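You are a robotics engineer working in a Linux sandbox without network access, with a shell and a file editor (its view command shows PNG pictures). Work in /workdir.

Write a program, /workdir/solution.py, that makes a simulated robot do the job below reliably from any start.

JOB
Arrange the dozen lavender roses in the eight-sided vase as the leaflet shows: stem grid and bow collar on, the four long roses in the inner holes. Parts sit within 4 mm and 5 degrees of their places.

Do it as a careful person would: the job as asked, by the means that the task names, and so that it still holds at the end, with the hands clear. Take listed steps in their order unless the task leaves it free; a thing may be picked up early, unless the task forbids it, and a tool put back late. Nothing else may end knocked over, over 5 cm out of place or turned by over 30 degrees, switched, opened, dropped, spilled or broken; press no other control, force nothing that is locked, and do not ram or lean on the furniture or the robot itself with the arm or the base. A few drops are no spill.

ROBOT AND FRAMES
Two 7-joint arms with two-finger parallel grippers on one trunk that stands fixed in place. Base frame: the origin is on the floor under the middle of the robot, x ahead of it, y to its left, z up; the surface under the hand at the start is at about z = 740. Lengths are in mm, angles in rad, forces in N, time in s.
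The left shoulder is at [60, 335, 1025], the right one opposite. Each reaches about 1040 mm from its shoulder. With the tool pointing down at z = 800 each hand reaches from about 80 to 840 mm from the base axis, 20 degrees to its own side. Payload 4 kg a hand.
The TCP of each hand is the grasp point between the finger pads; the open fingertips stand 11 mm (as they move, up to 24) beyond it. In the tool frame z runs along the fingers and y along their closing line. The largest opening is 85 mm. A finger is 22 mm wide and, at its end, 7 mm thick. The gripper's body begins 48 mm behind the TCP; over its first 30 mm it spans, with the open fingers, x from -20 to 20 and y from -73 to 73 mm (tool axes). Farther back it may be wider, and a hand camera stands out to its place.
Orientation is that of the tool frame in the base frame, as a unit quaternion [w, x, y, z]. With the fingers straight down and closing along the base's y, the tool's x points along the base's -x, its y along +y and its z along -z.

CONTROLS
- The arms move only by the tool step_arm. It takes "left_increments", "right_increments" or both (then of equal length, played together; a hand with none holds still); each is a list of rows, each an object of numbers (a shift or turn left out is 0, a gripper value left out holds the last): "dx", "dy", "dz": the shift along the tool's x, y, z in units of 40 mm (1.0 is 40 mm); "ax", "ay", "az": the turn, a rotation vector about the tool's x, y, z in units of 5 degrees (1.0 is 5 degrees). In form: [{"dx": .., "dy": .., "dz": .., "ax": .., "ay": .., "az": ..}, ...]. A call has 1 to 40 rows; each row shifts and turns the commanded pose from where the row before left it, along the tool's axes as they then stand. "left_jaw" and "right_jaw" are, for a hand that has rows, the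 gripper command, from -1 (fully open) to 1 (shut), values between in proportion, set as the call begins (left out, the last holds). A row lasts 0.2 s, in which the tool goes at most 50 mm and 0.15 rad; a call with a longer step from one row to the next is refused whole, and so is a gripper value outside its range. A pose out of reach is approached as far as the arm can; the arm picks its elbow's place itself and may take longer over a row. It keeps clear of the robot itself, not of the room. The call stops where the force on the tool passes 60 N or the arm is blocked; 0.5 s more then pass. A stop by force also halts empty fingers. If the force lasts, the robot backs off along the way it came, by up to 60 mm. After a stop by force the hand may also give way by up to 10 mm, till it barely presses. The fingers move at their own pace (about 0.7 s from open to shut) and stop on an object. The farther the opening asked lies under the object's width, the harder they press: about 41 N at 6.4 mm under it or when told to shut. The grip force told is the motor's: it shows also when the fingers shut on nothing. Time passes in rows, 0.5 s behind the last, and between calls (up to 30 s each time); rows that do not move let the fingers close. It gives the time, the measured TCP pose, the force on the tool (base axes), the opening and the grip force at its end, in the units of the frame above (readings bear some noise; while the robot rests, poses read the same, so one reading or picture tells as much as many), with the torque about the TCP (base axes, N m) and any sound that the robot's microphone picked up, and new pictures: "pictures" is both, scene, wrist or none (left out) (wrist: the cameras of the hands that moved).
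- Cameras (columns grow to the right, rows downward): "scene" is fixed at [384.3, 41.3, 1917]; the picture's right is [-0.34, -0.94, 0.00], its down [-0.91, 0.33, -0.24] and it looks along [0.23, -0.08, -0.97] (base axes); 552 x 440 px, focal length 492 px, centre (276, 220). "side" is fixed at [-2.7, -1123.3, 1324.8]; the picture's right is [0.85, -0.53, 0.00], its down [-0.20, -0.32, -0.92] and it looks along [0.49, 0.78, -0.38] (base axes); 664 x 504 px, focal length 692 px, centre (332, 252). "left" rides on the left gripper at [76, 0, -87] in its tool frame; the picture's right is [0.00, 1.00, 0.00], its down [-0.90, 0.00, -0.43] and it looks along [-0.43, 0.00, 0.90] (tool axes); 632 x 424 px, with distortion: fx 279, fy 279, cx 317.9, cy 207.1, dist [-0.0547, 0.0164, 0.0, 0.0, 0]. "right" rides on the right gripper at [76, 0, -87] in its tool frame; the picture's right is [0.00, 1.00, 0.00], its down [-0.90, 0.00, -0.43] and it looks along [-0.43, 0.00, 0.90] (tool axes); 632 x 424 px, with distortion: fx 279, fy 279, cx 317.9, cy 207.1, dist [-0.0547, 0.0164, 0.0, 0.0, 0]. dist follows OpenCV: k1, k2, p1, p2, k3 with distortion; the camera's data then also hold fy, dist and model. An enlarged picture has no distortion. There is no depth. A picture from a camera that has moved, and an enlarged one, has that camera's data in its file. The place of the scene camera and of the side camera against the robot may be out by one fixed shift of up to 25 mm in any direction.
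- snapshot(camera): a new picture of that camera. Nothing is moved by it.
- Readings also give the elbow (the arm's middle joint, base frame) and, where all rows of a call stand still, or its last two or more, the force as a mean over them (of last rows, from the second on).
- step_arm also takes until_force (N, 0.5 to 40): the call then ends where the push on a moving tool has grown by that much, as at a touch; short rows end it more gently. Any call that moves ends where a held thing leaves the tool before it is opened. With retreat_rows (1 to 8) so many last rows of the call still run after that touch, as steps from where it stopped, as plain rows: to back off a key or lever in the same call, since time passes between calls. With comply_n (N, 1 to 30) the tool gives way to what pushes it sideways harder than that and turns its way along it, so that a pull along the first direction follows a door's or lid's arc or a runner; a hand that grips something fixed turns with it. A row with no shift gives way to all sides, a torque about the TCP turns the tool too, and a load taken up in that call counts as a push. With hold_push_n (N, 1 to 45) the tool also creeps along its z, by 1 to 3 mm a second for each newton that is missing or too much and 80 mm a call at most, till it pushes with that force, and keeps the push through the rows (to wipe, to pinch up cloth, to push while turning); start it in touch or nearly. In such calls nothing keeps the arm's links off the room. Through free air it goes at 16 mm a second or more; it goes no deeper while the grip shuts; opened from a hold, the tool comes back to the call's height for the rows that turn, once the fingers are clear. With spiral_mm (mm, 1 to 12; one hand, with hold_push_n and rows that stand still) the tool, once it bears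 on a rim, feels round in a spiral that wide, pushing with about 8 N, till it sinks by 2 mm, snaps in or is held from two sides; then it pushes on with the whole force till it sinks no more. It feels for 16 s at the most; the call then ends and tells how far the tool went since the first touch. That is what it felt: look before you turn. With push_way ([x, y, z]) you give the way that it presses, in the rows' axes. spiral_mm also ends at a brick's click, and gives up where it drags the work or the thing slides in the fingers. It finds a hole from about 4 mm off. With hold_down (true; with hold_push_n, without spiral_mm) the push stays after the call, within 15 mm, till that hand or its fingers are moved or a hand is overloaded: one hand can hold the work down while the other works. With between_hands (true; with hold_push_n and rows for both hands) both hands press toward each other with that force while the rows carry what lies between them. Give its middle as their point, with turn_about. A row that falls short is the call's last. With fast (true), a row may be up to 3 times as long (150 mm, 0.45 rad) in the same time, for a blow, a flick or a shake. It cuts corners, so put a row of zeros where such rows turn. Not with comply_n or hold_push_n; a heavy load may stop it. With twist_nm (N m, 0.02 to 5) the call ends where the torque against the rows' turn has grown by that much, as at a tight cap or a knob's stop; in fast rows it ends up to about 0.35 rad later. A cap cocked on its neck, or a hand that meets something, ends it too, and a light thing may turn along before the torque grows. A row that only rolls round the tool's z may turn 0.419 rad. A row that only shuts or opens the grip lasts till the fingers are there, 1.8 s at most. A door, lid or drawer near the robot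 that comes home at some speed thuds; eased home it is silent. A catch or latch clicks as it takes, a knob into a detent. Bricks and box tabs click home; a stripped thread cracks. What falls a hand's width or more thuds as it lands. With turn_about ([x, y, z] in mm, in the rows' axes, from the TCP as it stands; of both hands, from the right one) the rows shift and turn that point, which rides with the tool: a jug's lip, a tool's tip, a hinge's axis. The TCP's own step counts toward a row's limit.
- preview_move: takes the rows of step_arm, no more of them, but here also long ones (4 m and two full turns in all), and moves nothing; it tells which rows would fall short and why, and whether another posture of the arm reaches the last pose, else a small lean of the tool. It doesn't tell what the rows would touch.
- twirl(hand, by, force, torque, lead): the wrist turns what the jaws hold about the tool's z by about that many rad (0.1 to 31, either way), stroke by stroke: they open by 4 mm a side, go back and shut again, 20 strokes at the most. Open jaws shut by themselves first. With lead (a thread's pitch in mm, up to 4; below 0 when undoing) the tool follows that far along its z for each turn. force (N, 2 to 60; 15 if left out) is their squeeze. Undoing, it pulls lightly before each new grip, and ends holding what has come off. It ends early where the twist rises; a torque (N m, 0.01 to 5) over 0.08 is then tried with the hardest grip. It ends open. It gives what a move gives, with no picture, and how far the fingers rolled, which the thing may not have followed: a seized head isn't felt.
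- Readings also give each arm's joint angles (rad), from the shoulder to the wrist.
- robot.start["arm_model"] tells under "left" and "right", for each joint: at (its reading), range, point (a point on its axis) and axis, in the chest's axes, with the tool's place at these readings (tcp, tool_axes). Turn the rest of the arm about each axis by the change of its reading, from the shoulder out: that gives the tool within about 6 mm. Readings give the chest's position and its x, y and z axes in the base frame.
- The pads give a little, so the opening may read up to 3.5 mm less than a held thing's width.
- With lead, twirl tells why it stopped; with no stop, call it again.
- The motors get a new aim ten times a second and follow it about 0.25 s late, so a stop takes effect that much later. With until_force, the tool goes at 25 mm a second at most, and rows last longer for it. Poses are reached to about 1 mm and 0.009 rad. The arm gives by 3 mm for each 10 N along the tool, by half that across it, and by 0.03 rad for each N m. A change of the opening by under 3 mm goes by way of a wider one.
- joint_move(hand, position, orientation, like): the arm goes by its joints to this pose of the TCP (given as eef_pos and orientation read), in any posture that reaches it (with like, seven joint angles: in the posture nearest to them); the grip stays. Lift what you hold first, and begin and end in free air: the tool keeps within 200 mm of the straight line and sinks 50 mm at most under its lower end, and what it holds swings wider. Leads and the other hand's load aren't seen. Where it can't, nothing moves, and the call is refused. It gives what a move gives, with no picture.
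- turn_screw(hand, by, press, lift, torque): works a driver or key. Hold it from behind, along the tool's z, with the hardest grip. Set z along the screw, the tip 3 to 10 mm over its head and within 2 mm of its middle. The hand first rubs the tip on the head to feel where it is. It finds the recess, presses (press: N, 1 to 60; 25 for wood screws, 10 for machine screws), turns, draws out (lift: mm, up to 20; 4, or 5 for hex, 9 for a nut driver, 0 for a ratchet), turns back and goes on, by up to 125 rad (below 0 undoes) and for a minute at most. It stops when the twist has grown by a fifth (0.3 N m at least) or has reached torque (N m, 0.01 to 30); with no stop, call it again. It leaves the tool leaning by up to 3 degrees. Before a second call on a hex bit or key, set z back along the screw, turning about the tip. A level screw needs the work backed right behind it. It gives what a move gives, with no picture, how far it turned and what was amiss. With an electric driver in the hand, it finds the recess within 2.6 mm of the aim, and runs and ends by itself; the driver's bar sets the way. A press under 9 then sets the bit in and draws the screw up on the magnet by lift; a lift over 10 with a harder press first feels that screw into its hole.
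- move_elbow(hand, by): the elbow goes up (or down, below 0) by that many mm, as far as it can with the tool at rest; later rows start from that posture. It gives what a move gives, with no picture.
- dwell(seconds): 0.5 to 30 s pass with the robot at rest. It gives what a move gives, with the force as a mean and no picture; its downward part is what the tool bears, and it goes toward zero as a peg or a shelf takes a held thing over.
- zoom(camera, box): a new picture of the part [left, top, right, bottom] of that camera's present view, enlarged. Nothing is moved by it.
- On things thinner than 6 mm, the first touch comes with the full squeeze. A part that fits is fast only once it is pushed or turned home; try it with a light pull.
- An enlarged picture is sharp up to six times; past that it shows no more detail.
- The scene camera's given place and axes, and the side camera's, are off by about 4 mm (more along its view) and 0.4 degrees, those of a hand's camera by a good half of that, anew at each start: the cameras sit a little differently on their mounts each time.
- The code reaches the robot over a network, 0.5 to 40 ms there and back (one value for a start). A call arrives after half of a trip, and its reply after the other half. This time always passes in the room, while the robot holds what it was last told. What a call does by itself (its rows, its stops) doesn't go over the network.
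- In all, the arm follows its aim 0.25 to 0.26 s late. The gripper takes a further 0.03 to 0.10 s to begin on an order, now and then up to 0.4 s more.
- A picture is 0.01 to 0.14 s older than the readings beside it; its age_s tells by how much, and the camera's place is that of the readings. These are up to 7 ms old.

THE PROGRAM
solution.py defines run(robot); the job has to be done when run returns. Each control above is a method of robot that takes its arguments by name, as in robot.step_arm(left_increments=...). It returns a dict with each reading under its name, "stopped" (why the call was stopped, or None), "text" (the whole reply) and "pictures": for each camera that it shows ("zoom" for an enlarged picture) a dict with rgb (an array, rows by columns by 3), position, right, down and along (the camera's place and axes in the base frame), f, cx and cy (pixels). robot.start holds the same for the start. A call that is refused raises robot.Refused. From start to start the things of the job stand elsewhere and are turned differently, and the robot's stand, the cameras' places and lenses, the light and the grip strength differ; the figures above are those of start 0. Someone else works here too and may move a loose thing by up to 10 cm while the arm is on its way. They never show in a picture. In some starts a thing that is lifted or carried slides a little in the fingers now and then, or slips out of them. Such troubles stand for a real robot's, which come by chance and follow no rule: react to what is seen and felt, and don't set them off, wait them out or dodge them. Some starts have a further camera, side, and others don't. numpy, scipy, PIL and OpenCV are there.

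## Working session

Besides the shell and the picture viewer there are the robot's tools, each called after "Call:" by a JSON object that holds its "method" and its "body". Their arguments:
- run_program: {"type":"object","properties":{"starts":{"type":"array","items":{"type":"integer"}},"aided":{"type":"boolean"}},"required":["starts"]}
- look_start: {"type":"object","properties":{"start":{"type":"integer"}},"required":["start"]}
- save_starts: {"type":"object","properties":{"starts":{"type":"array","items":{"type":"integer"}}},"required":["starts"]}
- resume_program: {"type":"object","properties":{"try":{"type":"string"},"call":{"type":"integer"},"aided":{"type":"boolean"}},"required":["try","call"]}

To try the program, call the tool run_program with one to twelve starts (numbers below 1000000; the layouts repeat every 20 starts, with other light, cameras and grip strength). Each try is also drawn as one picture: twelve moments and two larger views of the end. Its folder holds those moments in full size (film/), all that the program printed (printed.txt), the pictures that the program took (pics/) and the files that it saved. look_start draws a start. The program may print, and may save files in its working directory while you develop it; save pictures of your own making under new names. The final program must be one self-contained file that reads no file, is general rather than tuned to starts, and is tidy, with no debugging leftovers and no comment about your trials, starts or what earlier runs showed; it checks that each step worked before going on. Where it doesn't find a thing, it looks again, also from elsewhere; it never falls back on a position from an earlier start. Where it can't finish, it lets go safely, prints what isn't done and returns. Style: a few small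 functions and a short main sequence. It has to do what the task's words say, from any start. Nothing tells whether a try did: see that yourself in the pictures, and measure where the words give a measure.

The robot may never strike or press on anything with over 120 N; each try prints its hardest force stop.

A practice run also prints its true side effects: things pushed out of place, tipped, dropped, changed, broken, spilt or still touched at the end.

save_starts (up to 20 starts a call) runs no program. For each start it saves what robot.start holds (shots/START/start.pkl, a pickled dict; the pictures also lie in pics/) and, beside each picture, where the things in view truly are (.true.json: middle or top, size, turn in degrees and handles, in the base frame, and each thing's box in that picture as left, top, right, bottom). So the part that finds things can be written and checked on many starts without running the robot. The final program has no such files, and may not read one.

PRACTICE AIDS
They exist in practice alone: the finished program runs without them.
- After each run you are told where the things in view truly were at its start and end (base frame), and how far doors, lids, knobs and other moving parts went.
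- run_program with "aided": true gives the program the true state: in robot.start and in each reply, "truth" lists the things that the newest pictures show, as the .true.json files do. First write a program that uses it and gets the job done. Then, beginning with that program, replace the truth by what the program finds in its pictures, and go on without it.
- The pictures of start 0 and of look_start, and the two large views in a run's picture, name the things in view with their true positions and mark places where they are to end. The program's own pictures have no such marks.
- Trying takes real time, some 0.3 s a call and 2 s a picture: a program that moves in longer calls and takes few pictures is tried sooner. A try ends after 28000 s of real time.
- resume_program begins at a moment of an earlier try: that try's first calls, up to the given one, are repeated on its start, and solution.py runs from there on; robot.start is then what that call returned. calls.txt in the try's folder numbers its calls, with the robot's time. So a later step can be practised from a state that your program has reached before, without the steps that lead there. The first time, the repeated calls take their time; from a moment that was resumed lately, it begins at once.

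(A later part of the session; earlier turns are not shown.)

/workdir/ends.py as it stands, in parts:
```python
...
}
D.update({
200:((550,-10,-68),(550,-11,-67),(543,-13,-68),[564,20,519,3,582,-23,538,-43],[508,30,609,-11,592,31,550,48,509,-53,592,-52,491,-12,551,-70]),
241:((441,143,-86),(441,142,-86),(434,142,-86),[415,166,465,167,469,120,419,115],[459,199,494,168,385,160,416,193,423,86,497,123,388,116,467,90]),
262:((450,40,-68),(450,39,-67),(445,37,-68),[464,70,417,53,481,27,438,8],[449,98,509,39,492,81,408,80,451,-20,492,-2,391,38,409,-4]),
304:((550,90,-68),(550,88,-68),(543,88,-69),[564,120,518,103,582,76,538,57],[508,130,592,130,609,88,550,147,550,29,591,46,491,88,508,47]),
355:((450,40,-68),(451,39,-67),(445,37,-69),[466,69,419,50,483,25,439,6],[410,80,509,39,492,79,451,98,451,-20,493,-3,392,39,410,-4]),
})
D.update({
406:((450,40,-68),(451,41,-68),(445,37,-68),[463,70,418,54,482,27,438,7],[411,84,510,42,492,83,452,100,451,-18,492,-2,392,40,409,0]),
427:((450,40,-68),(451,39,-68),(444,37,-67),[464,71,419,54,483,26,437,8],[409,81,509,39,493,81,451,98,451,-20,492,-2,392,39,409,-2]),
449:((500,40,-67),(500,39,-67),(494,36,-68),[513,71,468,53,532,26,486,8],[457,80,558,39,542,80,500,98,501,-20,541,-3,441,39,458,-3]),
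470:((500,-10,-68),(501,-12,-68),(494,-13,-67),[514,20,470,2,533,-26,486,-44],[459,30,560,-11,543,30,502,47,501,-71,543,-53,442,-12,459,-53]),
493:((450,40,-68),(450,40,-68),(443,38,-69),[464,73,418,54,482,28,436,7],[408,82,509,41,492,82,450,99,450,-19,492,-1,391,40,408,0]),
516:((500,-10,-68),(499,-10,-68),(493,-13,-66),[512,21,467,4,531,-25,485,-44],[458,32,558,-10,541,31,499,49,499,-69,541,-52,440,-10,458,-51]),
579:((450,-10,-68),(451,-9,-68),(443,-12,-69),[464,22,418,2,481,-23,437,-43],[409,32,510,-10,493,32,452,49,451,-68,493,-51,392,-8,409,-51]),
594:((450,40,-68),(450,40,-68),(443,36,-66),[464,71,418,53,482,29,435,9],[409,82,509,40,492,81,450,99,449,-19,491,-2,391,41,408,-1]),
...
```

Call:
{"method": "run_program", "body": {"starts": [952,973,994,1015,1036,1057,1078,1099,1101,1122,1146,1170]}}

```text
start 952: the program ran to its end; ended at 990 s after 534 calls; force stops 0; side effects: none; picture: runs/041_start952/film.png
truly, at the start (base frame, mm): eight-sided vase middle [450.0, -10.0, 840.0], turned -68.0 degrees; stem grid middle [292.0, -10.0, 774.0], turned -68.0 degrees; bow collar middle [630.0, -10.0, 755.0], turned 90.0 degrees; long lavender rose middle [596.0, 362.0, 754.0], turned 180.0 degrees; long lavender rose middle [596.0, 273.0, 754.0], turned 180.0 degrees; long lavender rose middle [596.0, -293.0, 754.0], turned 180.0 degrees; long lavender rose middle [595.0, -382.0, 754.0], turned 180.0 degrees; short lavender rose middle [474.0, 318.0, 754.0], turned 0.0 degrees; short lavender rose middle [474.0, 228.0, 754.0], turned 0.0 degrees; short lavender rose middle [474.0, 168.0, 754.0], turned 0.0 degrees; short lavender rose middle [474.0, 108.0, 754.0], turned 0.0 degrees; short lavender rose middle [474.0, -128.0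, 754.0], turned 0.0 degrees; short lavender rose middle [474.0, -188.0, 754.0], turned 0.0 degrees; short lavender rose middle [474.0, -248.0, 754.0], turned 0.0 degrees; short lavender rose middle [474.0, -338.0, 754.0], turned 0.0 degrees
truly, at the end (base frame, mm): eight-sided vase middle [450.0, -10.0, 840.0], turned -68.0 degrees; stem grid middle [451.0, -11.0, 938.0], turned -67.0 degrees; bow collar middle [445.0, -12.0, 933.0], turned -67.0 degrees; long lavender rose middle [462.0, 21.0, 1109.0], turned -104.0 degrees; long lavender rose middle [419.0, 2.0, 1109.0], turned -90.0 degrees; long lavender rose middle [482.0, -23.0, 1109.0], turned 104.0 degrees; long lavender rose middle [439.0, -44.0, 1109.0], turned 79.0 degrees; short lavender rose middle [409.0, 29.0, 1008.0], turned -94.0 degrees; short lavender rose middle [508.0, -11.0, 1007.0], turned -107.0 degrees; short lavender rose middle [492.0, 31.0, 1007.0], turned -104.0 degrees; short lavender rose middle [450.0, 48.0, 1007.0], turned -65.0 degrees; short lavender rose middle [451.0, -70.0, 1007.0], turned 67.0 degrees; short lavender rose middle [492.0, -53.0, 1007.0], turned 106.0 degrees; short lavender rose middle [392.0, -13.0, 1007.0], turned 86.0 degrees; short lavender rose middle [410.0, -54.0, 1007.0], turned 92.0 degrees; folded baby t-shirt middle [463.0, -558.0, 775.0], turned -90.0 degrees
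fit grid: the stem grid has turned in the fingers

start 973: the program ran to its end; ended at 1175 s after 617 calls; force stops 0; side effects: none; picture: runs/041_start973/film.png
truly, at the start (base frame, mm): eight-sided vase middle [450.0, 40.0, 840.0], turned -67.0 degrees; stem grid middle [292.0, 40.0, 774.0], turned -67.0 degrees; bow collar middle [630.0, 40.0, 755.0], turned 90.0 degrees; long lavender rose middle [596.0, 412.0, 754.0], turned 180.0 degrees; long lavender rose middle [596.0, 323.0, 754.0], turned 180.0 degrees; long lavender rose middle [596.0, -243.0, 754.0], turned 180.0 degrees; long lavender rose middle [596.0, -332.0, 754.0], turned 180.0 degrees; short lavender rose middle [474.0, 368.0, 754.0], turned 0.0 degrees; short lavender rose middle [474.0, 278.0, 754.0], turned 0.0 degrees; short lavender rose middle [474.0, 218.0, 754.0], turned 0.0 degrees; short lavender rose middle [474.0, 158.0, 754.0], turned 0.0 degrees; short lavender rose middle [474.0, -78.0, 754.0], turned 0.0 degrees; short lavender rose middle [474.0, -138.0, 754.0], turned 0.0 degrees; short lavender rose middle [474.0, -198.0, 754.0], turned 0.0 degrees; short lavender rose middle [474.0, -288.0, 754.0], turned 0.0 degrees
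truly, at the end (base frame, mm): eight-sided vase middle [450.0, 40.0, 840.0], turned -68.0 degrees; stem grid middle [451.0, 39.0, 938.0], turned -67.0 degrees; bow collar middle [445.0, 37.0, 933.0], turned -69.0 degrees; long lavender rose middle [463.0, 71.0, 1109.0], turned -100.0 degrees; long lavender rose middle [418.0, 54.0, 1109.0], turned -87.0 degrees; long lavender rose middle [482.0, 26.0, 1109.0], turned 107.0 degrees; long lavender rose middle [439.0, 7.0, 1109.0], turned 85.0 degrees; short lavender rose middle [409.0, 81.0, 1007.0], turned -91.0 degrees; short lavender rose middle [510.0, 38.0, 1007.0], turned -106.0 degrees; short lavender rose middle [493.0, 80.0, 1007.0], turned -100.0 degrees; short lavender rose middle [451.0, 98.0, 1007.0], turned -67.0 degrees; short lavender rose middle [451.0, -20.0, 1007.0], turned 67.0 degrees; short lavender rose middle [492.0, -3.0, 1007.0], turned 106.0 degrees; short lavender rose middle [392.0, 40.0, 1007.0], turned 85.0 degrees; short lavender rose middle [410.0, -3.0, 1007.0], turned 92.0 degrees; folded baby t-shirt middle [464.0, -508.0, 775.0], turned -90.0 degrees
fit collar: the left arm finds no clear way

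start 994: the program ran to its end; ended at 1127 s after 589 calls; force stops 0; side effects: none; picture: runs/041_start994/film.png
truly, at the start (base frame, mm): eight-sided vase middle [450.0, 40.0, 840.0], turned -68.0 degrees; stem grid middle [292.0, 40.0, 774.0], turned -68.0 degrees; bow collar middle [630.0, 40.0, 755.0], turned 90.0 degrees; long lavender rose middle [596.0, 412.0, 754.0], turned 180.0 degrees; long lavender rose middle [596.0, 323.0, 754.0], turned 180.0 degrees; long lavender rose middle [596.0, -243.0, 754.0], turned 180.0 degrees; long lavender rose middle [595.0, -332.0, 754.0], turned 180.0 degrees; short lavender rose middle [474.0, 368.0, 754.0], turned 0.0 degrees; short lavender rose middle [474.0, 278.0, 754.0], turned 0.0 degrees; short lavender rose middle [474.0, 218.0, 754.0], turned 0.0 degrees; short lavender rose middle [474.0, 158.0, 754.0], turned 0.0 degrees; short lavender rose middle [474.0, -78.0, 754.0], turned 0.0 degrees; short lavender rose middle [474.0, -138.0, 754.0], turned 0.0 degrees; short lavender rose middle [474.0, -198.0, 754.0], turned 0.0 degrees; short lavender rose middle [474.0, -288.0, 754.0], turned 0.0 degrees
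truly, at the end (base frame, mm): eight-sided vase middle [449.0, 42.0, 840.0], turned -65.0 degrees; stem grid middle [448.0, 43.0, 938.0], turned -66.0 degrees; bow collar middle [442.0, 38.0, 933.0], turned -66.0 degrees; long lavender rose middle [460.0, 75.0, 1109.0], turned -100.0 degrees; long lavender rose middle [415.0, 55.0, 1109.0], turned -86.0 degrees; long lavender rose middle [480.0, 29.0, 1109.0], turned 107.0 degrees; long lavender rose middle [435.0, 10.0, 1109.0], turned 86.0 degrees; short lavender rose middle [405.0, 83.0, 1007.0], turned -90.0 degrees; short lavender rose middle [507.0, 44.0, 1007.0], turned -108.0 degrees; short lavender rose middle [488.0, 86.0, 1007.0], turned -96.0 degrees; short lavender rose middle [447.0, 102.0, 1007.0], turned -62.0 degrees; short lavender rose middle [450.0, -16.0, 1007.0], turned 69.0 degrees; short lavender rose middle [491.0, 3.0, 1007.0], turned 107.0 degrees; short lavender rose middle [389.0, 41.0, 1007.0], turned 90.0 degrees; short lavender rose middle [407.0, 0.0, 1007.0], turned 90.0 degrees; folded baby t-shirt middle [463.0, -508.0, 775.0], turned -90.0 degrees
fit collar: the left arm finds no clear way

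start 1015: the program ran to its end; ended at 1155 s after 600 calls; force stops 0; side effects: none; picture: runs/041_start1015/film.png
truly, at the start (base frame, mm): eight-sided vase middle [450.0, 40.0, 840.0], turned -68.0 degrees; stem grid middle [292.0, 40.0, 774.0], turned -68.0 degrees; bow collar middle [630.0, 40.0, 755.0], turned 90.0 degrees; long lavender rose middle [596.0, 412.0, 754.0], turned 180.0 degrees; long lavender rose middle [596.0, 323.0, 754.0], turned 180.0 degrees; long lavender rose middle [596.0, -243.0, 754.0], turned 180.0 degrees; long lavender rose middle [595.0, -332.0, 754.0], turned 180.0 degrees; short lavender rose middle [474.0, 368.0, 754.0], turned 0.0 degrees; short lavender rose middle [474.0, 278.0, 754.0], turned 0.0 degrees; short lavender rose middle [474.0, 218.0, 754.0], turned 0.0 degrees; short lavender rose middle [474.0, 158.0, 754.0], turned 0.0 degrees; short lavender rose middle [474.0, -78.0, 754.0], turned 0.0 degrees; short lavender rose middle [474.0, -138.0, 754.0], turned 0.0 degrees; short lavender rose middle [474.0, -198.0, 754.0], turned 0.0 degrees; short lavender rose middle [474.0, -288.0, 754.0], turned 0.0 degrees
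truly, at the end (base frame, mm): eight-sided vase middle [450.0, 40.0, 840.0], turned -68.0 degrees; stem grid middle [450.0, 39.0, 938.0], turned -68.0 degrees; bow collar middle [442.0, 36.0, 933.0], turned -67.0 degrees; long lavender rose middle [463.0, 69.0, 1109.0], turned -100.0 degrees; long lavender rose middle [419.0, 52.0, 1109.0], turned -87.0 degrees; long lavender rose middle [482.0, 24.0, 1109.0], turned 107.0 degrees; long lavender rose middle [437.0, 7.0, 1109.0], turned 86.0 degrees; short lavender rose middle [407.0, 80.0, 1007.0], turned -91.0 degrees; short lavender rose middle [507.0, 39.0, 1007.0], turned -107.0 degrees; short lavender rose middle [492.0, 80.0, 1007.0], turned -99.0 degrees; short lavender rose middle [450.0, 98.0, 1007.0], turned -66.0 degrees; short lavender rose middle [450.0, -20.0, 1007.0], turned 66.0 degrees; short lavender rose middle [491.0, -3.0, 1007.0], turned 104.0 degrees; short lavender rose middle [391.0, 38.0, 1007.0], turned 87.0 degrees; short lavender rose middle [409.0, -3.0, 1007.0], turned 90.0 degrees; folded baby t-shirt middle [463.0, -508.0, 775.0], turned -90.0 degrees
fit collar: the left arm finds no clear way
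fit collar: the left arm finds no clear way
plant rose: stopped (left hand): the held thing left the tool; the commanded pose is now the measured one

start 1036: the program ran to its end; ended at 1064 s after 568 calls; force stops 0; side effects: none; picture: runs/041_start1036/film.png
truly, at the start (base frame, mm): eight-sided vase middle [500.0, -10.0, 840.0], turned -68.0 degrees; stem grid middle [342.0, -10.0, 774.0], turned -68.0 degrees; bow collar middle [680.0, -10.0, 755.0], turned 90.0 degrees; long lavender rose middle [646.0, 362.0, 754.0], turned 180.0 degrees; long lavender rose middle [646.0, 273.0, 754.0], turned 180.0 degrees; long lavender rose middle [646.0, -293.0, 754.0], turned 180.0 degrees; long lavender rose middle [645.0, -382.0, 754.0], turned 180.0 degrees; short lavender rose middle [524.0, 318.0, 754.0], turned 0.0 degrees; short lavender rose middle [524.0, 228.0, 754.0], turned 0.0 degrees; short lavender rose middle [524.0, 168.0, 754.0], turned 0.0 degrees; short lavender rose middle [524.0, 108.0, 754.0], turned 0.0 degrees; short lavender rose middle [524.0, -128.0, 754.0], turned 0.0 degrees; short lavender rose middle [524.0, -188.0, 754.0], turned 0.0 degrees; short lavender rose middle [524.0, -248.0, 754.0], turned 0.0 degrees; short lavender rose middle [524.0, -338.0, 754.0], turned 0.0 degrees
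truly, at the end (base frame, mm): eight-sided vase middle [500.0, -10.0, 840.0], turned -68.0 degrees; stem grid middle [499.0, -11.0, 938.0], turned -68.0 degrees; bow collar middle [493.0, -13.0, 933.0], turned -68.0 degrees; long lavender rose middle [512.0, 20.0, 1109.0], turned -105.0 degrees; long lavender rose middle [467.0, 3.0, 1109.0], turned -86.0 degrees; long lavender rose middle [531.0, -24.0, 1109.0], turned 101.0 degrees; long lavender rose middle [485.0, -42.0, 1109.0], turned 75.0 degrees; short lavender rose middle [459.0, 31.0, 1007.0], turned -91.0 degrees; short lavender rose middle [557.0, -10.0, 1007.0], turned -104.0 degrees; short lavender rose middle [540.0, 31.0, 1007.0], turned -101.0 degrees; short lavender rose middle [499.0, 48.0, 1007.0], turned -66.0 degrees; short lavender rose middle [499.0, -70.0, 1007.0], turned 65.0 degrees; short lavender rose middle [541.0, -53.0, 1007.0], turned 97.0 degrees; short lavender rose middle [440.0, -11.0, 1007.0], turned 87.0 degrees; short lavender rose middle [458.0, -52.0, 1007.0], turned 87.0 degrees; folded baby t-shirt middle [513.0, -558.0, 775.0], turned -90.0 degrees

start 1057: the program ran to its end; ended at 982 s after 530 calls; force stops 0; side effects: none; picture: runs/041_start1057/film.png
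truly, at the start (base frame, mm): eight-sided vase middle [500.0, -10.0, 840.0], turned -68.0 degrees; stem grid middle [342.0, -10.0, 774.0], turned -68.0 degrees; bow collar middle [680.0, -10.0, 755.0], turned 90.0 degrees; long lavender rose middle [646.0, 362.0, 754.0], turned 180.0 degrees; long lavender rose middle [646.0, 273.0, 754.0], turned 180.0 degrees; long lavender rose middle [646.0, -293.0, 754.0], turned 180.0 degrees; long lavender rose middle [645.0, -382.0, 754.0], turned 180.0 degrees; short lavender rose middle [524.0, 318.0, 754.0], turned 0.0 degrees; short lavender rose middle [524.0, 228.0, 754.0], turned 0.0 degrees; short lavender rose middle [524.0, 168.0, 754.0], turned 0.0 degrees; short lavender rose middle [524.0, 108.0, 754.0], turned 0.0 degrees; short lavender rose middle [524.0, -128.0, 754.0], turned 0.0 degrees; short lavender rose middle [524.0, -188.0, 754.0], turned 0.0 degrees; short lavender rose middle [524.0, -248.0, 754.0], turned 0.0 degrees; short lavender rose middle [524.0, -338.0, 754.0], turned 0.0 degrees
truly, at the end (base frame, mm): eight-sided vase middle [500.0, -10.0, 840.0], turned -68.0 degrees; stem grid middle [499.0, -10.0, 938.0], turned -67.0 degrees; bow collar middle [494.0, -13.0, 933.0], turned -66.0 degrees; long lavender rose middle [512.0, 22.0, 1109.0], turned -102.0 degrees; long lavender rose middle [468.0, 5.0, 1109.0], turned -83.0 degrees; long lavender rose middle [531.0, -24.0, 1109.0], turned 101.0 degrees; long lavender rose middle [485.0, -42.0, 1109.0], turned 80.0 degrees; short lavender rose middle [458.0, 32.0, 1007.0], turned -91.0 degrees; short lavender rose middle [558.0, -9.0, 1007.0], turned -104.0 degrees; short lavender rose middle [540.0, 30.0, 1007.0], turned -100.0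 degrees; short lavender rose middle [499.0, 49.0, 1007.0], turned -67.0 degrees; short lavender rose middle [500.0, -69.0, 1007.0], turned 68.0 degrees; short lavender rose middle [542.0, -51.0, 1007.0], turned 96.0 degrees; short lavender rose middle [440.0, -12.0, 1007.0], turned 91.0 degrees; short lavender rose middle [457.0, -52.0, 1007.0], turned 89.0 degrees; folded baby t-shirt middle [513.0, -558.0, 775.0], turned -90.0 degrees

start 1078: the program ran to its end; ended at 1192 s after 637 calls; force stops 0; side effects: none; picture: runs/041_start1078/film.png
truly, at the start (base frame, mm): eight-sided vase middle [450.0, 40.0, 840.0], turned -68.0 degrees; stem grid middle [292.0, 40.0, 774.0], turned -68.0 degrees; bow collar middle [630.0, 40.0, 755.0], turned 90.0 degrees; long lavender rose middle [596.0, 412.0, 754.0], turned 180.0 degrees; long lavender rose middle [596.0, 323.0, 754.0], turned 180.0 degrees; long lavender rose middle [596.0, -243.0, 754.0], turned 180.0 degrees; long lavender rose middle [595.0, -332.0, 754.0], turned 180.0 degrees; short lavender rose middle [474.0, 368.0, 754.0], turned 0.0 degrees; short lavender rose middle [474.0, 278.0, 754.0], turned 0.0 degrees; short lavender rose middle [474.0, 218.0, 754.0], turned 0.0 degrees; short lavender rose middle [474.0, 158.0, 754.0], turned 0.0 degrees; short lavender rose middle [474.0, -78.0, 754.0], turned 0.0 degrees; short lavender rose middle [474.0, -138.0, 754.0], turned 0.0 degrees; short lavender rose middle [474.0, -198.0, 754.0], turned 0.0 degrees; short lavender rose middle [474.0, -288.0, 754.0], turned 0.0 degrees
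truly, at the end (base frame, mm): eight-sided vase middle [450.0, 40.0, 840.0], turned -68.0 degrees; stem grid middle [452.0, 39.0, 938.0], turned -67.0 degrees; bow collar middle [444.0, 37.0, 933.0], turned -66.0 degrees; long lavender rose middle [464.0, 71.0, 1109.0], turned -101.0 degrees; long lavender rose middle [421.0, 51.0, 1109.0], turned -87.0 degrees; long lavender rose middle [483.0, 27.0, 1109.0], turned 108.0 degrees; long lavender rose middle [440.0, 7.0, 1109.0], turned 86.0 degrees; short lavender rose middle [410.0, 81.0, 1007.0], turned -90.0 degrees; short lavender rose middle [511.0, 40.0, 1007.0], turned -108.0 degrees; short lavender rose middle [493.0, 81.0, 1007.0], turned -100.0 degrees; short lavender rose middle [452.0, 98.0, 1007.0], turned -64.0 degrees; short lavender rose middle [452.0, -20.0, 1007.0], turned 66.0 degrees; short lavender rose middle [493.0, -3.0, 1007.0], turned 108.0 degrees; short lavender rose middle [393.0, 39.0, 1007.0], turned 85.0 degrees; short lavender rose middle [411.0, -3.0, 1007.0], turned 93.0 degrees; folded baby t-shirt middle [463.0, -508.0, 775.0], turned -90.0 degrees
fit grid: the left arm finds no clear way

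start 1099: the program ran to its end; ended at 1046 s after 561 calls; force stops 0; side effects: none; picture: runs/041_start1099/film.png
truly, at the start (base frame, mm): eight-sided vase middle [450.0, -10.0, 840.0], turned -68.0 degrees; stem grid middle [292.0, -10.0, 774.0], turned -68.0 degrees; bow collar middle [630.0, -10.0, 755.0], turned 90.0 degrees; long lavender rose middle [596.0, 362.0, 754.0], turned 180.0 degrees; long lavender rose middle [596.0, 273.0, 754.0], turned 180.0 degrees; long lavender rose middle [596.0, -293.0, 754.0], turned 180.0 degrees; long lavender rose middle [595.0, -382.0, 754.0], turned 180.0 degrees; short lavender rose middle [474.0, 318.0, 754.0], turned 0.0 degrees; short lavender rose middle [474.0, 228.0, 754.0], turned 0.0 degrees; short lavender rose middle [474.0, 168.0, 754.0], turned 0.0 degrees; short lavender rose middle [474.0, 108.0, 754.0], turned 0.0 degrees; short lavender rose middle [474.0, -128.0, 754.0], turned 0.0 degrees; short lavender rose middle [474.0, -188.0, 754.0], turned 0.0 degrees; short lavender rose middle [474.0, -248.0, 754.0], turned 0.0 degrees; short lavender rose middle [474.0, -338.0, 754.0], turned 0.0 degrees
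truly, at the end (base frame, mm): eight-sided vase middle [450.0, -10.0, 840.0], turned -68.0 degrees; stem grid middle [449.0, -11.0, 938.0], turned -68.0 degrees; bow collar middle [444.0, -15.0, 933.0], turned -65.0 degrees; long lavender rose middle [463.0, 21.0, 1109.0], turned -103.0 degrees; long lavender rose middle [417.0, 4.0, 1109.0], turned -86.0 degrees; long lavender rose middle [481.0, -24.0, 1109.0], turned 104.0 degrees; long lavender rose middle [436.0, -42.0, 1109.0], turned 79.0 degrees; short lavender rose middle [407.0, 30.0, 1007.0], turned -90.0 degrees; short lavender rose middle [509.0, -13.0, 1007.0], turned -107.0 degrees; short lavender rose middle [491.0, 28.0, 1007.0], turned -103.0 degrees; short lavender rose middle [450.0, 48.0, 1007.0], turned -66.0 degrees; short lavender rose middle [449.0, -70.0, 1007.0], turned 66.0 degrees; short lavender rose middle [491.0, -53.0, 1007.0], turned 100.0 degrees; short lavender rose middle [390.0, -10.0, 1007.0], turned 86.0 degrees; short lavender rose middle [408.0, -53.0, 1007.0], turned 90.0 degrees; folded baby t-shirt middle [463.0, -558.0, 775.0], turned -90.0 degrees

start 1101: the program ran to its end; ended at 1117 s after 584 calls; force stops 0; side effects: none; picture: runs/041_start1101/film.png
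truly, at the start (base frame, mm): eight-sided vase middle [441.0, 143.0, 840.0], turned -86.0 degrees; stem grid middle [292.0, 140.0, 774.0], turned -68.0 degrees; bow collar middle [630.0, 140.0, 755.0], turned 90.0 degrees; long lavender rose middle [596.0, 512.0, 754.0], turned 180.0 degrees; long lavender rose middle [596.0, 423.0, 754.0], turned 180.0 degrees; long lavender rose middle [596.0, -143.0, 754.0], turned 180.0 degrees; long lavender rose middle [596.0, -232.0, 754.0], turned 180.0 degrees; short lavender rose middle [474.0, 468.0, 754.0], turned 0.0 degrees; short lavender rose middle [474.0, 378.0, 754.0], turned 0.0 degrees; short lavender rose middle [474.0, 318.0, 754.0], turned 0.0 degrees; short lavender rose middle [474.0, 258.0, 754.0], turned 0.0 degrees; short lavender rose middle [474.0, 22.0, 754.0], turned 0.0 degrees; short lavender rose middle [474.0, -38.0, 754.0], turned 0.0 degrees; short lavender rose middle [474.0, -98.0, 754.0], turned 0.0 degrees; short lavender rose middle [474.0, -188.0, 754.0], turned 0.0 degrees
truly, at the end (base frame, mm): eight-sided vase middle [441.0, 143.0, 840.0], turned -86.0 degrees; stem grid middle [441.0, 143.0, 938.0], turned -85.0 degrees; bow collar middle [434.0, 141.0, 933.0], turned -86.0 degrees; long lavender rose middle [416.0, 164.0, 1109.0], turned -72.0 degrees; long lavender rose middle [465.0, 169.0, 1109.0], turned -86.0 degrees; long lavender rose middle [468.0, 120.0, 1109.0], turned 111.0 degrees; long lavender rose middle [420.0, 116.0, 1109.0], turned 73.0 degrees; short lavender rose middle [459.0, 199.0, 1007.0], turned -80.0 degrees; short lavender rose middle [494.0, 170.0, 1007.0], turned -97.0 degrees; short lavender rose middle [385.0, 160.0, 1007.0], turned -88.0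 degrees; short lavender rose middle [414.0, 196.0, 1007.0], turned -51.0 degrees; short lavender rose middle [424.0, 87.0, 1007.0], turned 71.0 degrees; short lavender rose middle [497.0, 124.0, 1007.0], turned 117.0 degrees; short lavender rose middle [389.0, 116.0, 1007.0], turned 101.0 degrees; short lavender rose middle [469.0, 91.0, 1007.0], turned 100.0 degrees; folded baby t-shirt middle [463.0, -408.0, 775.0], turned -90.0 degrees
plant rose: the stem did not go down its hole
plant rose: the rose slipped out
plant rose: stopped (left hand): the held thing left the tool; the commanded pose is now the measured one

start 1122: the program ran to its end; ended at 1123 s after 603 calls; force stops 0; side effects: none; picture: runs/041_start1122/film.png
truly, at the start (base frame, mm): eight-sided vase middle [450.0, 40.0, 840.0], turned -68.0 degrees; stem grid middle [292.0, 40.0, 774.0], turned -68.0 degrees; bow collar middle [630.0, 40.0, 755.0], turned 90.0 degrees; long lavender rose middle [596.0, 412.0, 754.0], turned 180.0 degrees; long lavender rose middle [596.0, 323.0, 754.0], turned 180.0 degrees; long lavender rose middle [596.0, -243.0, 754.0], turned 180.0 degrees; long lavender rose middle [595.0, -332.0, 754.0], turned 180.0 degrees; short lavender rose middle [474.0, 368.0, 754.0], turned 0.0 degrees; short lavender rose middle [474.0, 278.0, 754.0], turned 0.0 degrees; short lavender rose middle [474.0, 218.0, 754.0], turned 0.0 degrees; short lavender rose middle [474.0, 158.0, 754.0], turned 0.0 degrees; short lavender rose middle [474.0, -78.0, 754.0], turned 0.0 degrees; short lavender rose middle [474.0, -138.0, 754.0], turned 0.0 degrees; short lavender rose middle [474.0, -198.0, 754.0], turned 0.0 degrees; short lavender rose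 middle [474.0, -288.0, 754.0], turned 0.0 degrees; rose vase leaflet middle [842.0, 45.0, 873.0], turned -92.0 degrees
truly, at the end (base frame, mm): eight-sided vase middle [450.0, 40.0, 840.0], turned -68.0 degrees; stem grid middle [450.0, 40.0, 938.0], turned -67.0 degrees; bow collar middle [445.0, 38.0, 933.0], turned -67.0 degrees; long lavender rose middle [464.0, 72.0, 1109.0], turned -100.0 degrees; long lavender rose middle [417.0, 54.0, 1109.0], turned -87.0 degrees; long lavender rose middle [482.0, 26.0, 1109.0], turned 106.0 degrees; long lavender rose middle [437.0, 7.0, 1109.0], turned 87.0 degrees; short lavender rose middle [409.0, 80.0, 1007.0], turned -90.0 degrees; short lavender rose middle [508.0, 40.0, 1007.0], turned -107.0 degrees; short lavender rose middle [492.0, 82.0, 1007.0], turned -100.0 degrees; short lavender rose middle [450.0, 99.0, 1007.0], turned -66.0 degrees; short lavender rose middle [451.0, -19.0, 1007.0], turned 66.0 degrees; short lavender rose middle [492.0, -1.0, 1007.0], turned 106.0 degrees; short lavender rose middle [391.0, 41.0, 1007.0], turned 84.0 degrees; short lavender rose middle [409.0, -2.0, 1007.0], turned 91.0 degrees; folded baby t-shirt middle [463.0, -508.0, 775.0], turned -90.0 degrees

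start 1146: the program ran to its end; ended at 1187 s after 616 calls; force stops 0; side effects: none; picture: runs/041_start1146/film.png
truly, at the start (base frame, mm): eight-sided vase middle [450.0, 40.0, 840.0], turned -68.0 degrees; stem grid middle [292.0, 40.0, 774.0], turned -68.0 degrees; bow collar middle [630.0, 40.0, 755.0], turned 90.0 degrees; long lavender rose middle [596.0, 412.0, 754.0], turned 180.0 degrees; long lavender rose middle [596.0, 323.0, 754.0], turned 180.0 degrees; long lavender rose middle [596.0, -243.0, 754.0], turned 180.0 degrees; long lavender rose middle [595.0, -332.0, 754.0], turned 180.0 degrees; short lavender rose middle [474.0, 368.0, 754.0], turned 0.0 degrees; short lavender rose middle [474.0, 278.0, 754.0], turned 0.0 degrees; short lavender rose middle [474.0, 218.0, 754.0], turned 0.0 degrees; short lavender rose middle [474.0, 158.0, 754.0], turned 0.0 degrees; short lavender rose middle [474.0, -78.0, 754.0], turned 0.0 degrees; short lavender rose middle [474.0, -138.0, 754.0], turned 0.0 degrees; short lavender rose middle [474.0, -198.0, 754.0], turned 0.0 degrees; short lavender rose middle [474.0, -288.0, 754.0], turned 0.0 degrees
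truly, at the end (base frame, mm): eight-sided vase middle [450.0, 40.0, 840.0], turned -68.0 degrees; stem grid middle [450.0, 41.0, 938.0], turned -68.0 degrees; bow collar middle [445.0, 38.0, 933.0], turned -67.0 degrees; long lavender rose middle [463.0, 73.0, 1109.0], turned -101.0 degrees; long lavender rose middle [419.0, 54.0, 1109.0], turned -83.0 degrees; long lavender rose middle [482.0, 26.0, 1109.0], turned 107.0 degrees; long lavender rose middle [436.0, 9.0, 1109.0], turned 87.0 degrees; short lavender rose middle [409.0, 82.0, 1007.0], turned -91.0 degrees; short lavender rose middle [509.0, 41.0, 1007.0], turned -107.0 degrees; short lavender rose middle [493.0, 81.0, 1007.0], turned -101.0 degrees; short lavender rose middle [450.0, 100.0, 1007.0], turned -67.0 degrees; short lavender rose middle [450.0, -18.0, 1007.0], turned 69.0 degrees; short lavender rose middle [491.0, -2.0, 1007.0], turned 108.0 degrees; short lavender rose middle [391.0, 41.0, 1007.0], turned 86.0 degrees; short lavender rose middle [408.0, -1.0, 1007.0], turned 91.0 degrees; folded baby t-shirt middle [463.0, -508.0, 775.0], turned -90.0 degrees
fit grid: the stem grid has turned in the fingers
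fit collar: stopped (left hand): the held thing left the tool; the commanded pose is now the measured one
fit collar: the left arm finds no clear way
fit collar: the left arm finds no clear way
plant rose: the stem did not go down its hole
plant rose: the stem did not go down its hole

start 1170: the program ran to its end; ended at 1090 s after 586 calls; force stops 0; side effects: none; picture: runs/041_start1170/film.png
truly, at the start (base frame, mm): eight-sided vase middle [500.0, -10.0, 840.0], turned -68.0 degrees; stem grid middle [342.0, -10.0, 774.0], turned -68.0 degrees; bow collar middle [680.0, -10.0, 755.0], turned 90.0 degrees; long lavender rose middle [646.0, 362.0, 754.0], turned 180.0 degrees; long lavender rose middle [646.0, 273.0, 754.0], turned 180.0 degrees; long lavender rose middle [646.0, -293.0, 754.0], turned 180.0 degrees; long lavender rose middle [645.0, -382.0, 754.0], turned 180.0 degrees; short lavender rose middle [524.0, 318.0, 754.0], turned 0.0 degrees; short lavender rose middle [524.0, 228.0, 754.0], turned 0.0 degrees; short lavender rose middle [524.0, 168.0, 754.0], turned 0.0 degrees; short lavender rose middle [524.0, 108.0, 754.0], turned 0.0 degrees; short lavender rose middle [524.0, -128.0, 754.0], turned 0.0 degrees; short lavender rose middle [524.0, -188.0, 754.0], turned 0.0 degrees; short lavender rose middle [524.0, -248.0, 754.0], turned 0.0 degrees; short lavender rose middle [524.0, -338.0, 754.0], turned 0.0 degrees
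truly, at the end (base frame, mm): eight-sided vase middle [500.0, -10.0, 840.0], turned -68.0 degrees; stem grid middle [501.0, -10.0, 938.0], turned -68.0 degrees; bow collar middle [495.0, -12.0, 933.0], turned -67.0 degrees; long lavender rose middle [514.0, 22.0, 1109.0], turned -100.0 degrees; long lavender rose middle [470.0, 3.0, 1109.0], turned -82.0 degrees; long lavender rose middle [532.0, -23.0, 1109.0], turned 100.0 degrees; long lavender rose middle [488.0, -42.0, 1109.0], turned 76.0 degrees; short lavender rose middle [459.0, 31.0, 1007.0], turned -92.0 degrees; short lavender rose middle [560.0, -10.0, 1007.0], turned -105.0 degrees; short lavender rose middle [542.0, 31.0, 1007.0], turned -100.0 degrees; short lavender rose middle [501.0, 48.0, 1007.0], turned -67.0 degrees; short lavender rose middle [501.0, -69.0, 1007.0], turned 64.0 degrees; short lavender rose middle [543.0, -52.0, 1007.0], turned 95.0 degrees; short lavender rose middle [442.0, -8.0, 1007.0], turned 87.0 degrees; short lavender rose middle [459.0, -52.0, 1007.0], turned 88.0 degrees; folded baby t-shirt middle [513.0, -558.0, 775.0], turned -90.0 degrees
```

```bash
cd /workdir && python3 - <<'EOF'
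new='''D.update({
952:((450,-10,-68),(451,-11,-67),(445,-12,-67),[462,21,419,2,482,-23,439,-44],[409,29,508,-11,492,31,450,48,451,-70,492,-53,392,-13,410,-54]),
973:((450,40,-68),(451,39,-67),(445,37,-69),[463,71,418,54,482,26,439,7],[409,81,510,38,493,80,451,98,451,-20,492,-3,392,40,410,-3]),
994:((449,42,-65),(448,43,-66),(442,38,-66),[460,75,415,55,480,29,435,10],[405,83,507,44,488,86,447,102,450,-16,491,3,389,41,407,0]),
1015:((450,40,-68),(450,39,-68),(442,36,-67),[463,69,419,52,482,24,437,7],[407,80,507,39,492,80,450,98,450,-20,491,-3,391,38,409,-3]),
1036:((500,-10,-68),(499,-11,-68),(493,-13,-68),[512,20,467,3,531,-24,485,-42],[459,31,557,-10,540,31,499,48,499,-70,541,-53,440,-11,458,-52]),
1057:((500,-10,-68),(499,-10,-67),(494,-13,-66),[512,22,468,5,531,-24,485,-42],[458,32,558,-9,540,30,499,49,500,-69,542,-51,440,-12,457,-52]),
1078:((450,40,-68),(452,39,-67),(444,37,-66),[464,71,421,51,483,27,440,7],[410,81,511,40,493,81,452,98,452,-20,493,-3,393,39,411,-3]),
1099:((450,-10,-68),(449,-11,-68),(444,-15,-65),[463,21,417,4,481,-24,436,-42],[407,30,509,-13,491,28,450,48,449,-70,491,-53,390,-10,408,-53]),
1101:((441,143,-86),(441,143,-85),(434,141,-86),[416,164,465,169,468,120,420,116],[459,199,494,170,385,160,414,196,424,87,497,124,389,116,469,91]),
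1122:((450,40,-68),(450,40,-67),(445,38,-67),[464,72,417,54,482,26,437,7],[409,80,508,40,492,82,450,99,451,-19,492,-1,391,41,409,-2]),
1146:((450,40,-68),(450,41,-68),(445,38,-67),[463,73,419,54,482,26,436,9],[409,82,509,41,493,81,450,100,450,-18,491,-2,391,41,408,-1]),
1170:((500,-10,-68),(501,-10,-68),(495,-12,-67),[514,22,470,3,532,-23,488,-42],[459,31,560,-10,542,31,501,48,501,-69,543,-52,442,-8,459,-52]),
})
#MORE'''
s=open('ends.py').read(); open('ends.py','w').write(s.replace('#MORE',new,1))
EOF
python3 ends.py 950; cmp solution.py bak041/solution.py && echo same; grep -n -i -e 'truth' -e 'open(' -e 'pickle' -e 'print(' solution.py
```

```text
952          grid 1.4 +0.5deg  collar 1.1 +0.5deg  long 1.0 1.0 3.4 0.8  short 1.1 0.1 1.9 3.0 3.2 2.3 2.3 1.0
973          grid 1.4 +0.5deg  collar 1.1 -1.5deg  long 0.2 1.3 2.6 1.3  short 2.3 1.0 0.1 0.1 2.3 2.3 2.3 2.9
994          grid 1.4 -1.0deg  collar 1.7 -1.0deg  long 1.4 2.7 2.5 1.6  short 1.3 2.2 2.3 2.6 3.0 1.5 0.7 0.5
1015         grid 1.0 -0.5deg  collar 2.5 +0.5deg  long 2.2 1.0 1.8 3.2  short 1.4 0.1 2.3 2.3 2.1 2.1 2.1 1.3
1036         grid 1.4 -0.5deg  collar 1.1 -0.5deg  long 1.5 1.8 2.2 1.1  short 0.9 1.0 0.1 2.3 1.5 2.3 2.1 0.9
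1057         grid 1.0 +0.5deg  collar 0.5 +1.5deg  long 1.2 2.2 2.2 1.1  short 1.3 1.5 1.5 2.9 2.3 1.1 1.1 1.0
1078         grid 2.2 +0.5deg  collar 0.5 +1.5deg  long 1.1 3.0 3.4 1.8  short 2.1 2.0 0.9 1.3 2.8 2.9 2.9 3.1
1099         grid 1.4 -0.5deg  collar 2.5 +2.5deg  long 0.2 2.1 1.3 1.1  short 2.9 0.1 2.3 2.1 2.3 2.3 2.1 3.2
1101         grid 0.0 +1.0deg  collar 1.6 +0.0deg  long 1.9 1.3 1.9 1.7  short 1.7 1.2 1.7 1.8 1.2 1.8 2.2 1.3
1122         grid 0.0 +0.5deg  collar 1.1 +0.5deg  long 1.3 2.1 1.8 1.3  short 1.5 1.1 0.9 1.5 1.1 1.5 1.1 0.1
1146         grid 1.0 -0.5deg  collar 1.1 +0.5deg  long 1.8 1.1 1.1 1.3  short 2.1 2.1 1.1 1.5 1.1 0.1 1.1 1.5
1170         grid 1.0 -0.5deg  collar 1.1 +0.5deg  long 1.3 1.2 1.2 0.8  short 1.1 1.0 0.1 2.0 1.1 1.5 2.3 2.1
same
1186:        print("Not done: a long rose will not stand quite straight.")
1198:            print(f"{name}: {setback}")
1220:        print(f"Not done: '{step}' and what follows it; {len(cell.planted)} of {len(HOLES)} roses are in the vase.")
```

View /workdir/runs/041_start1146/film.png

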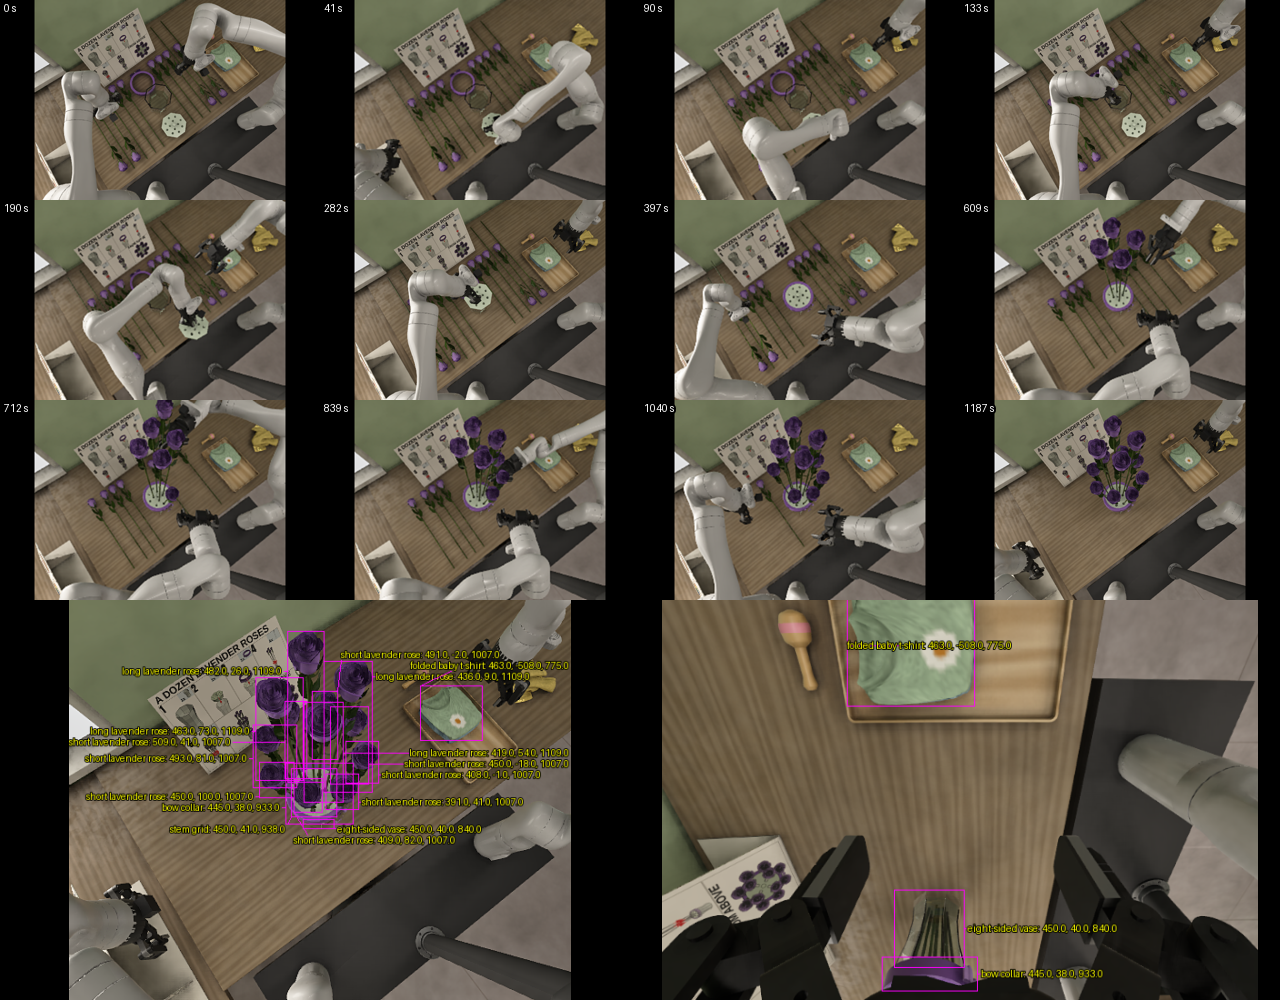

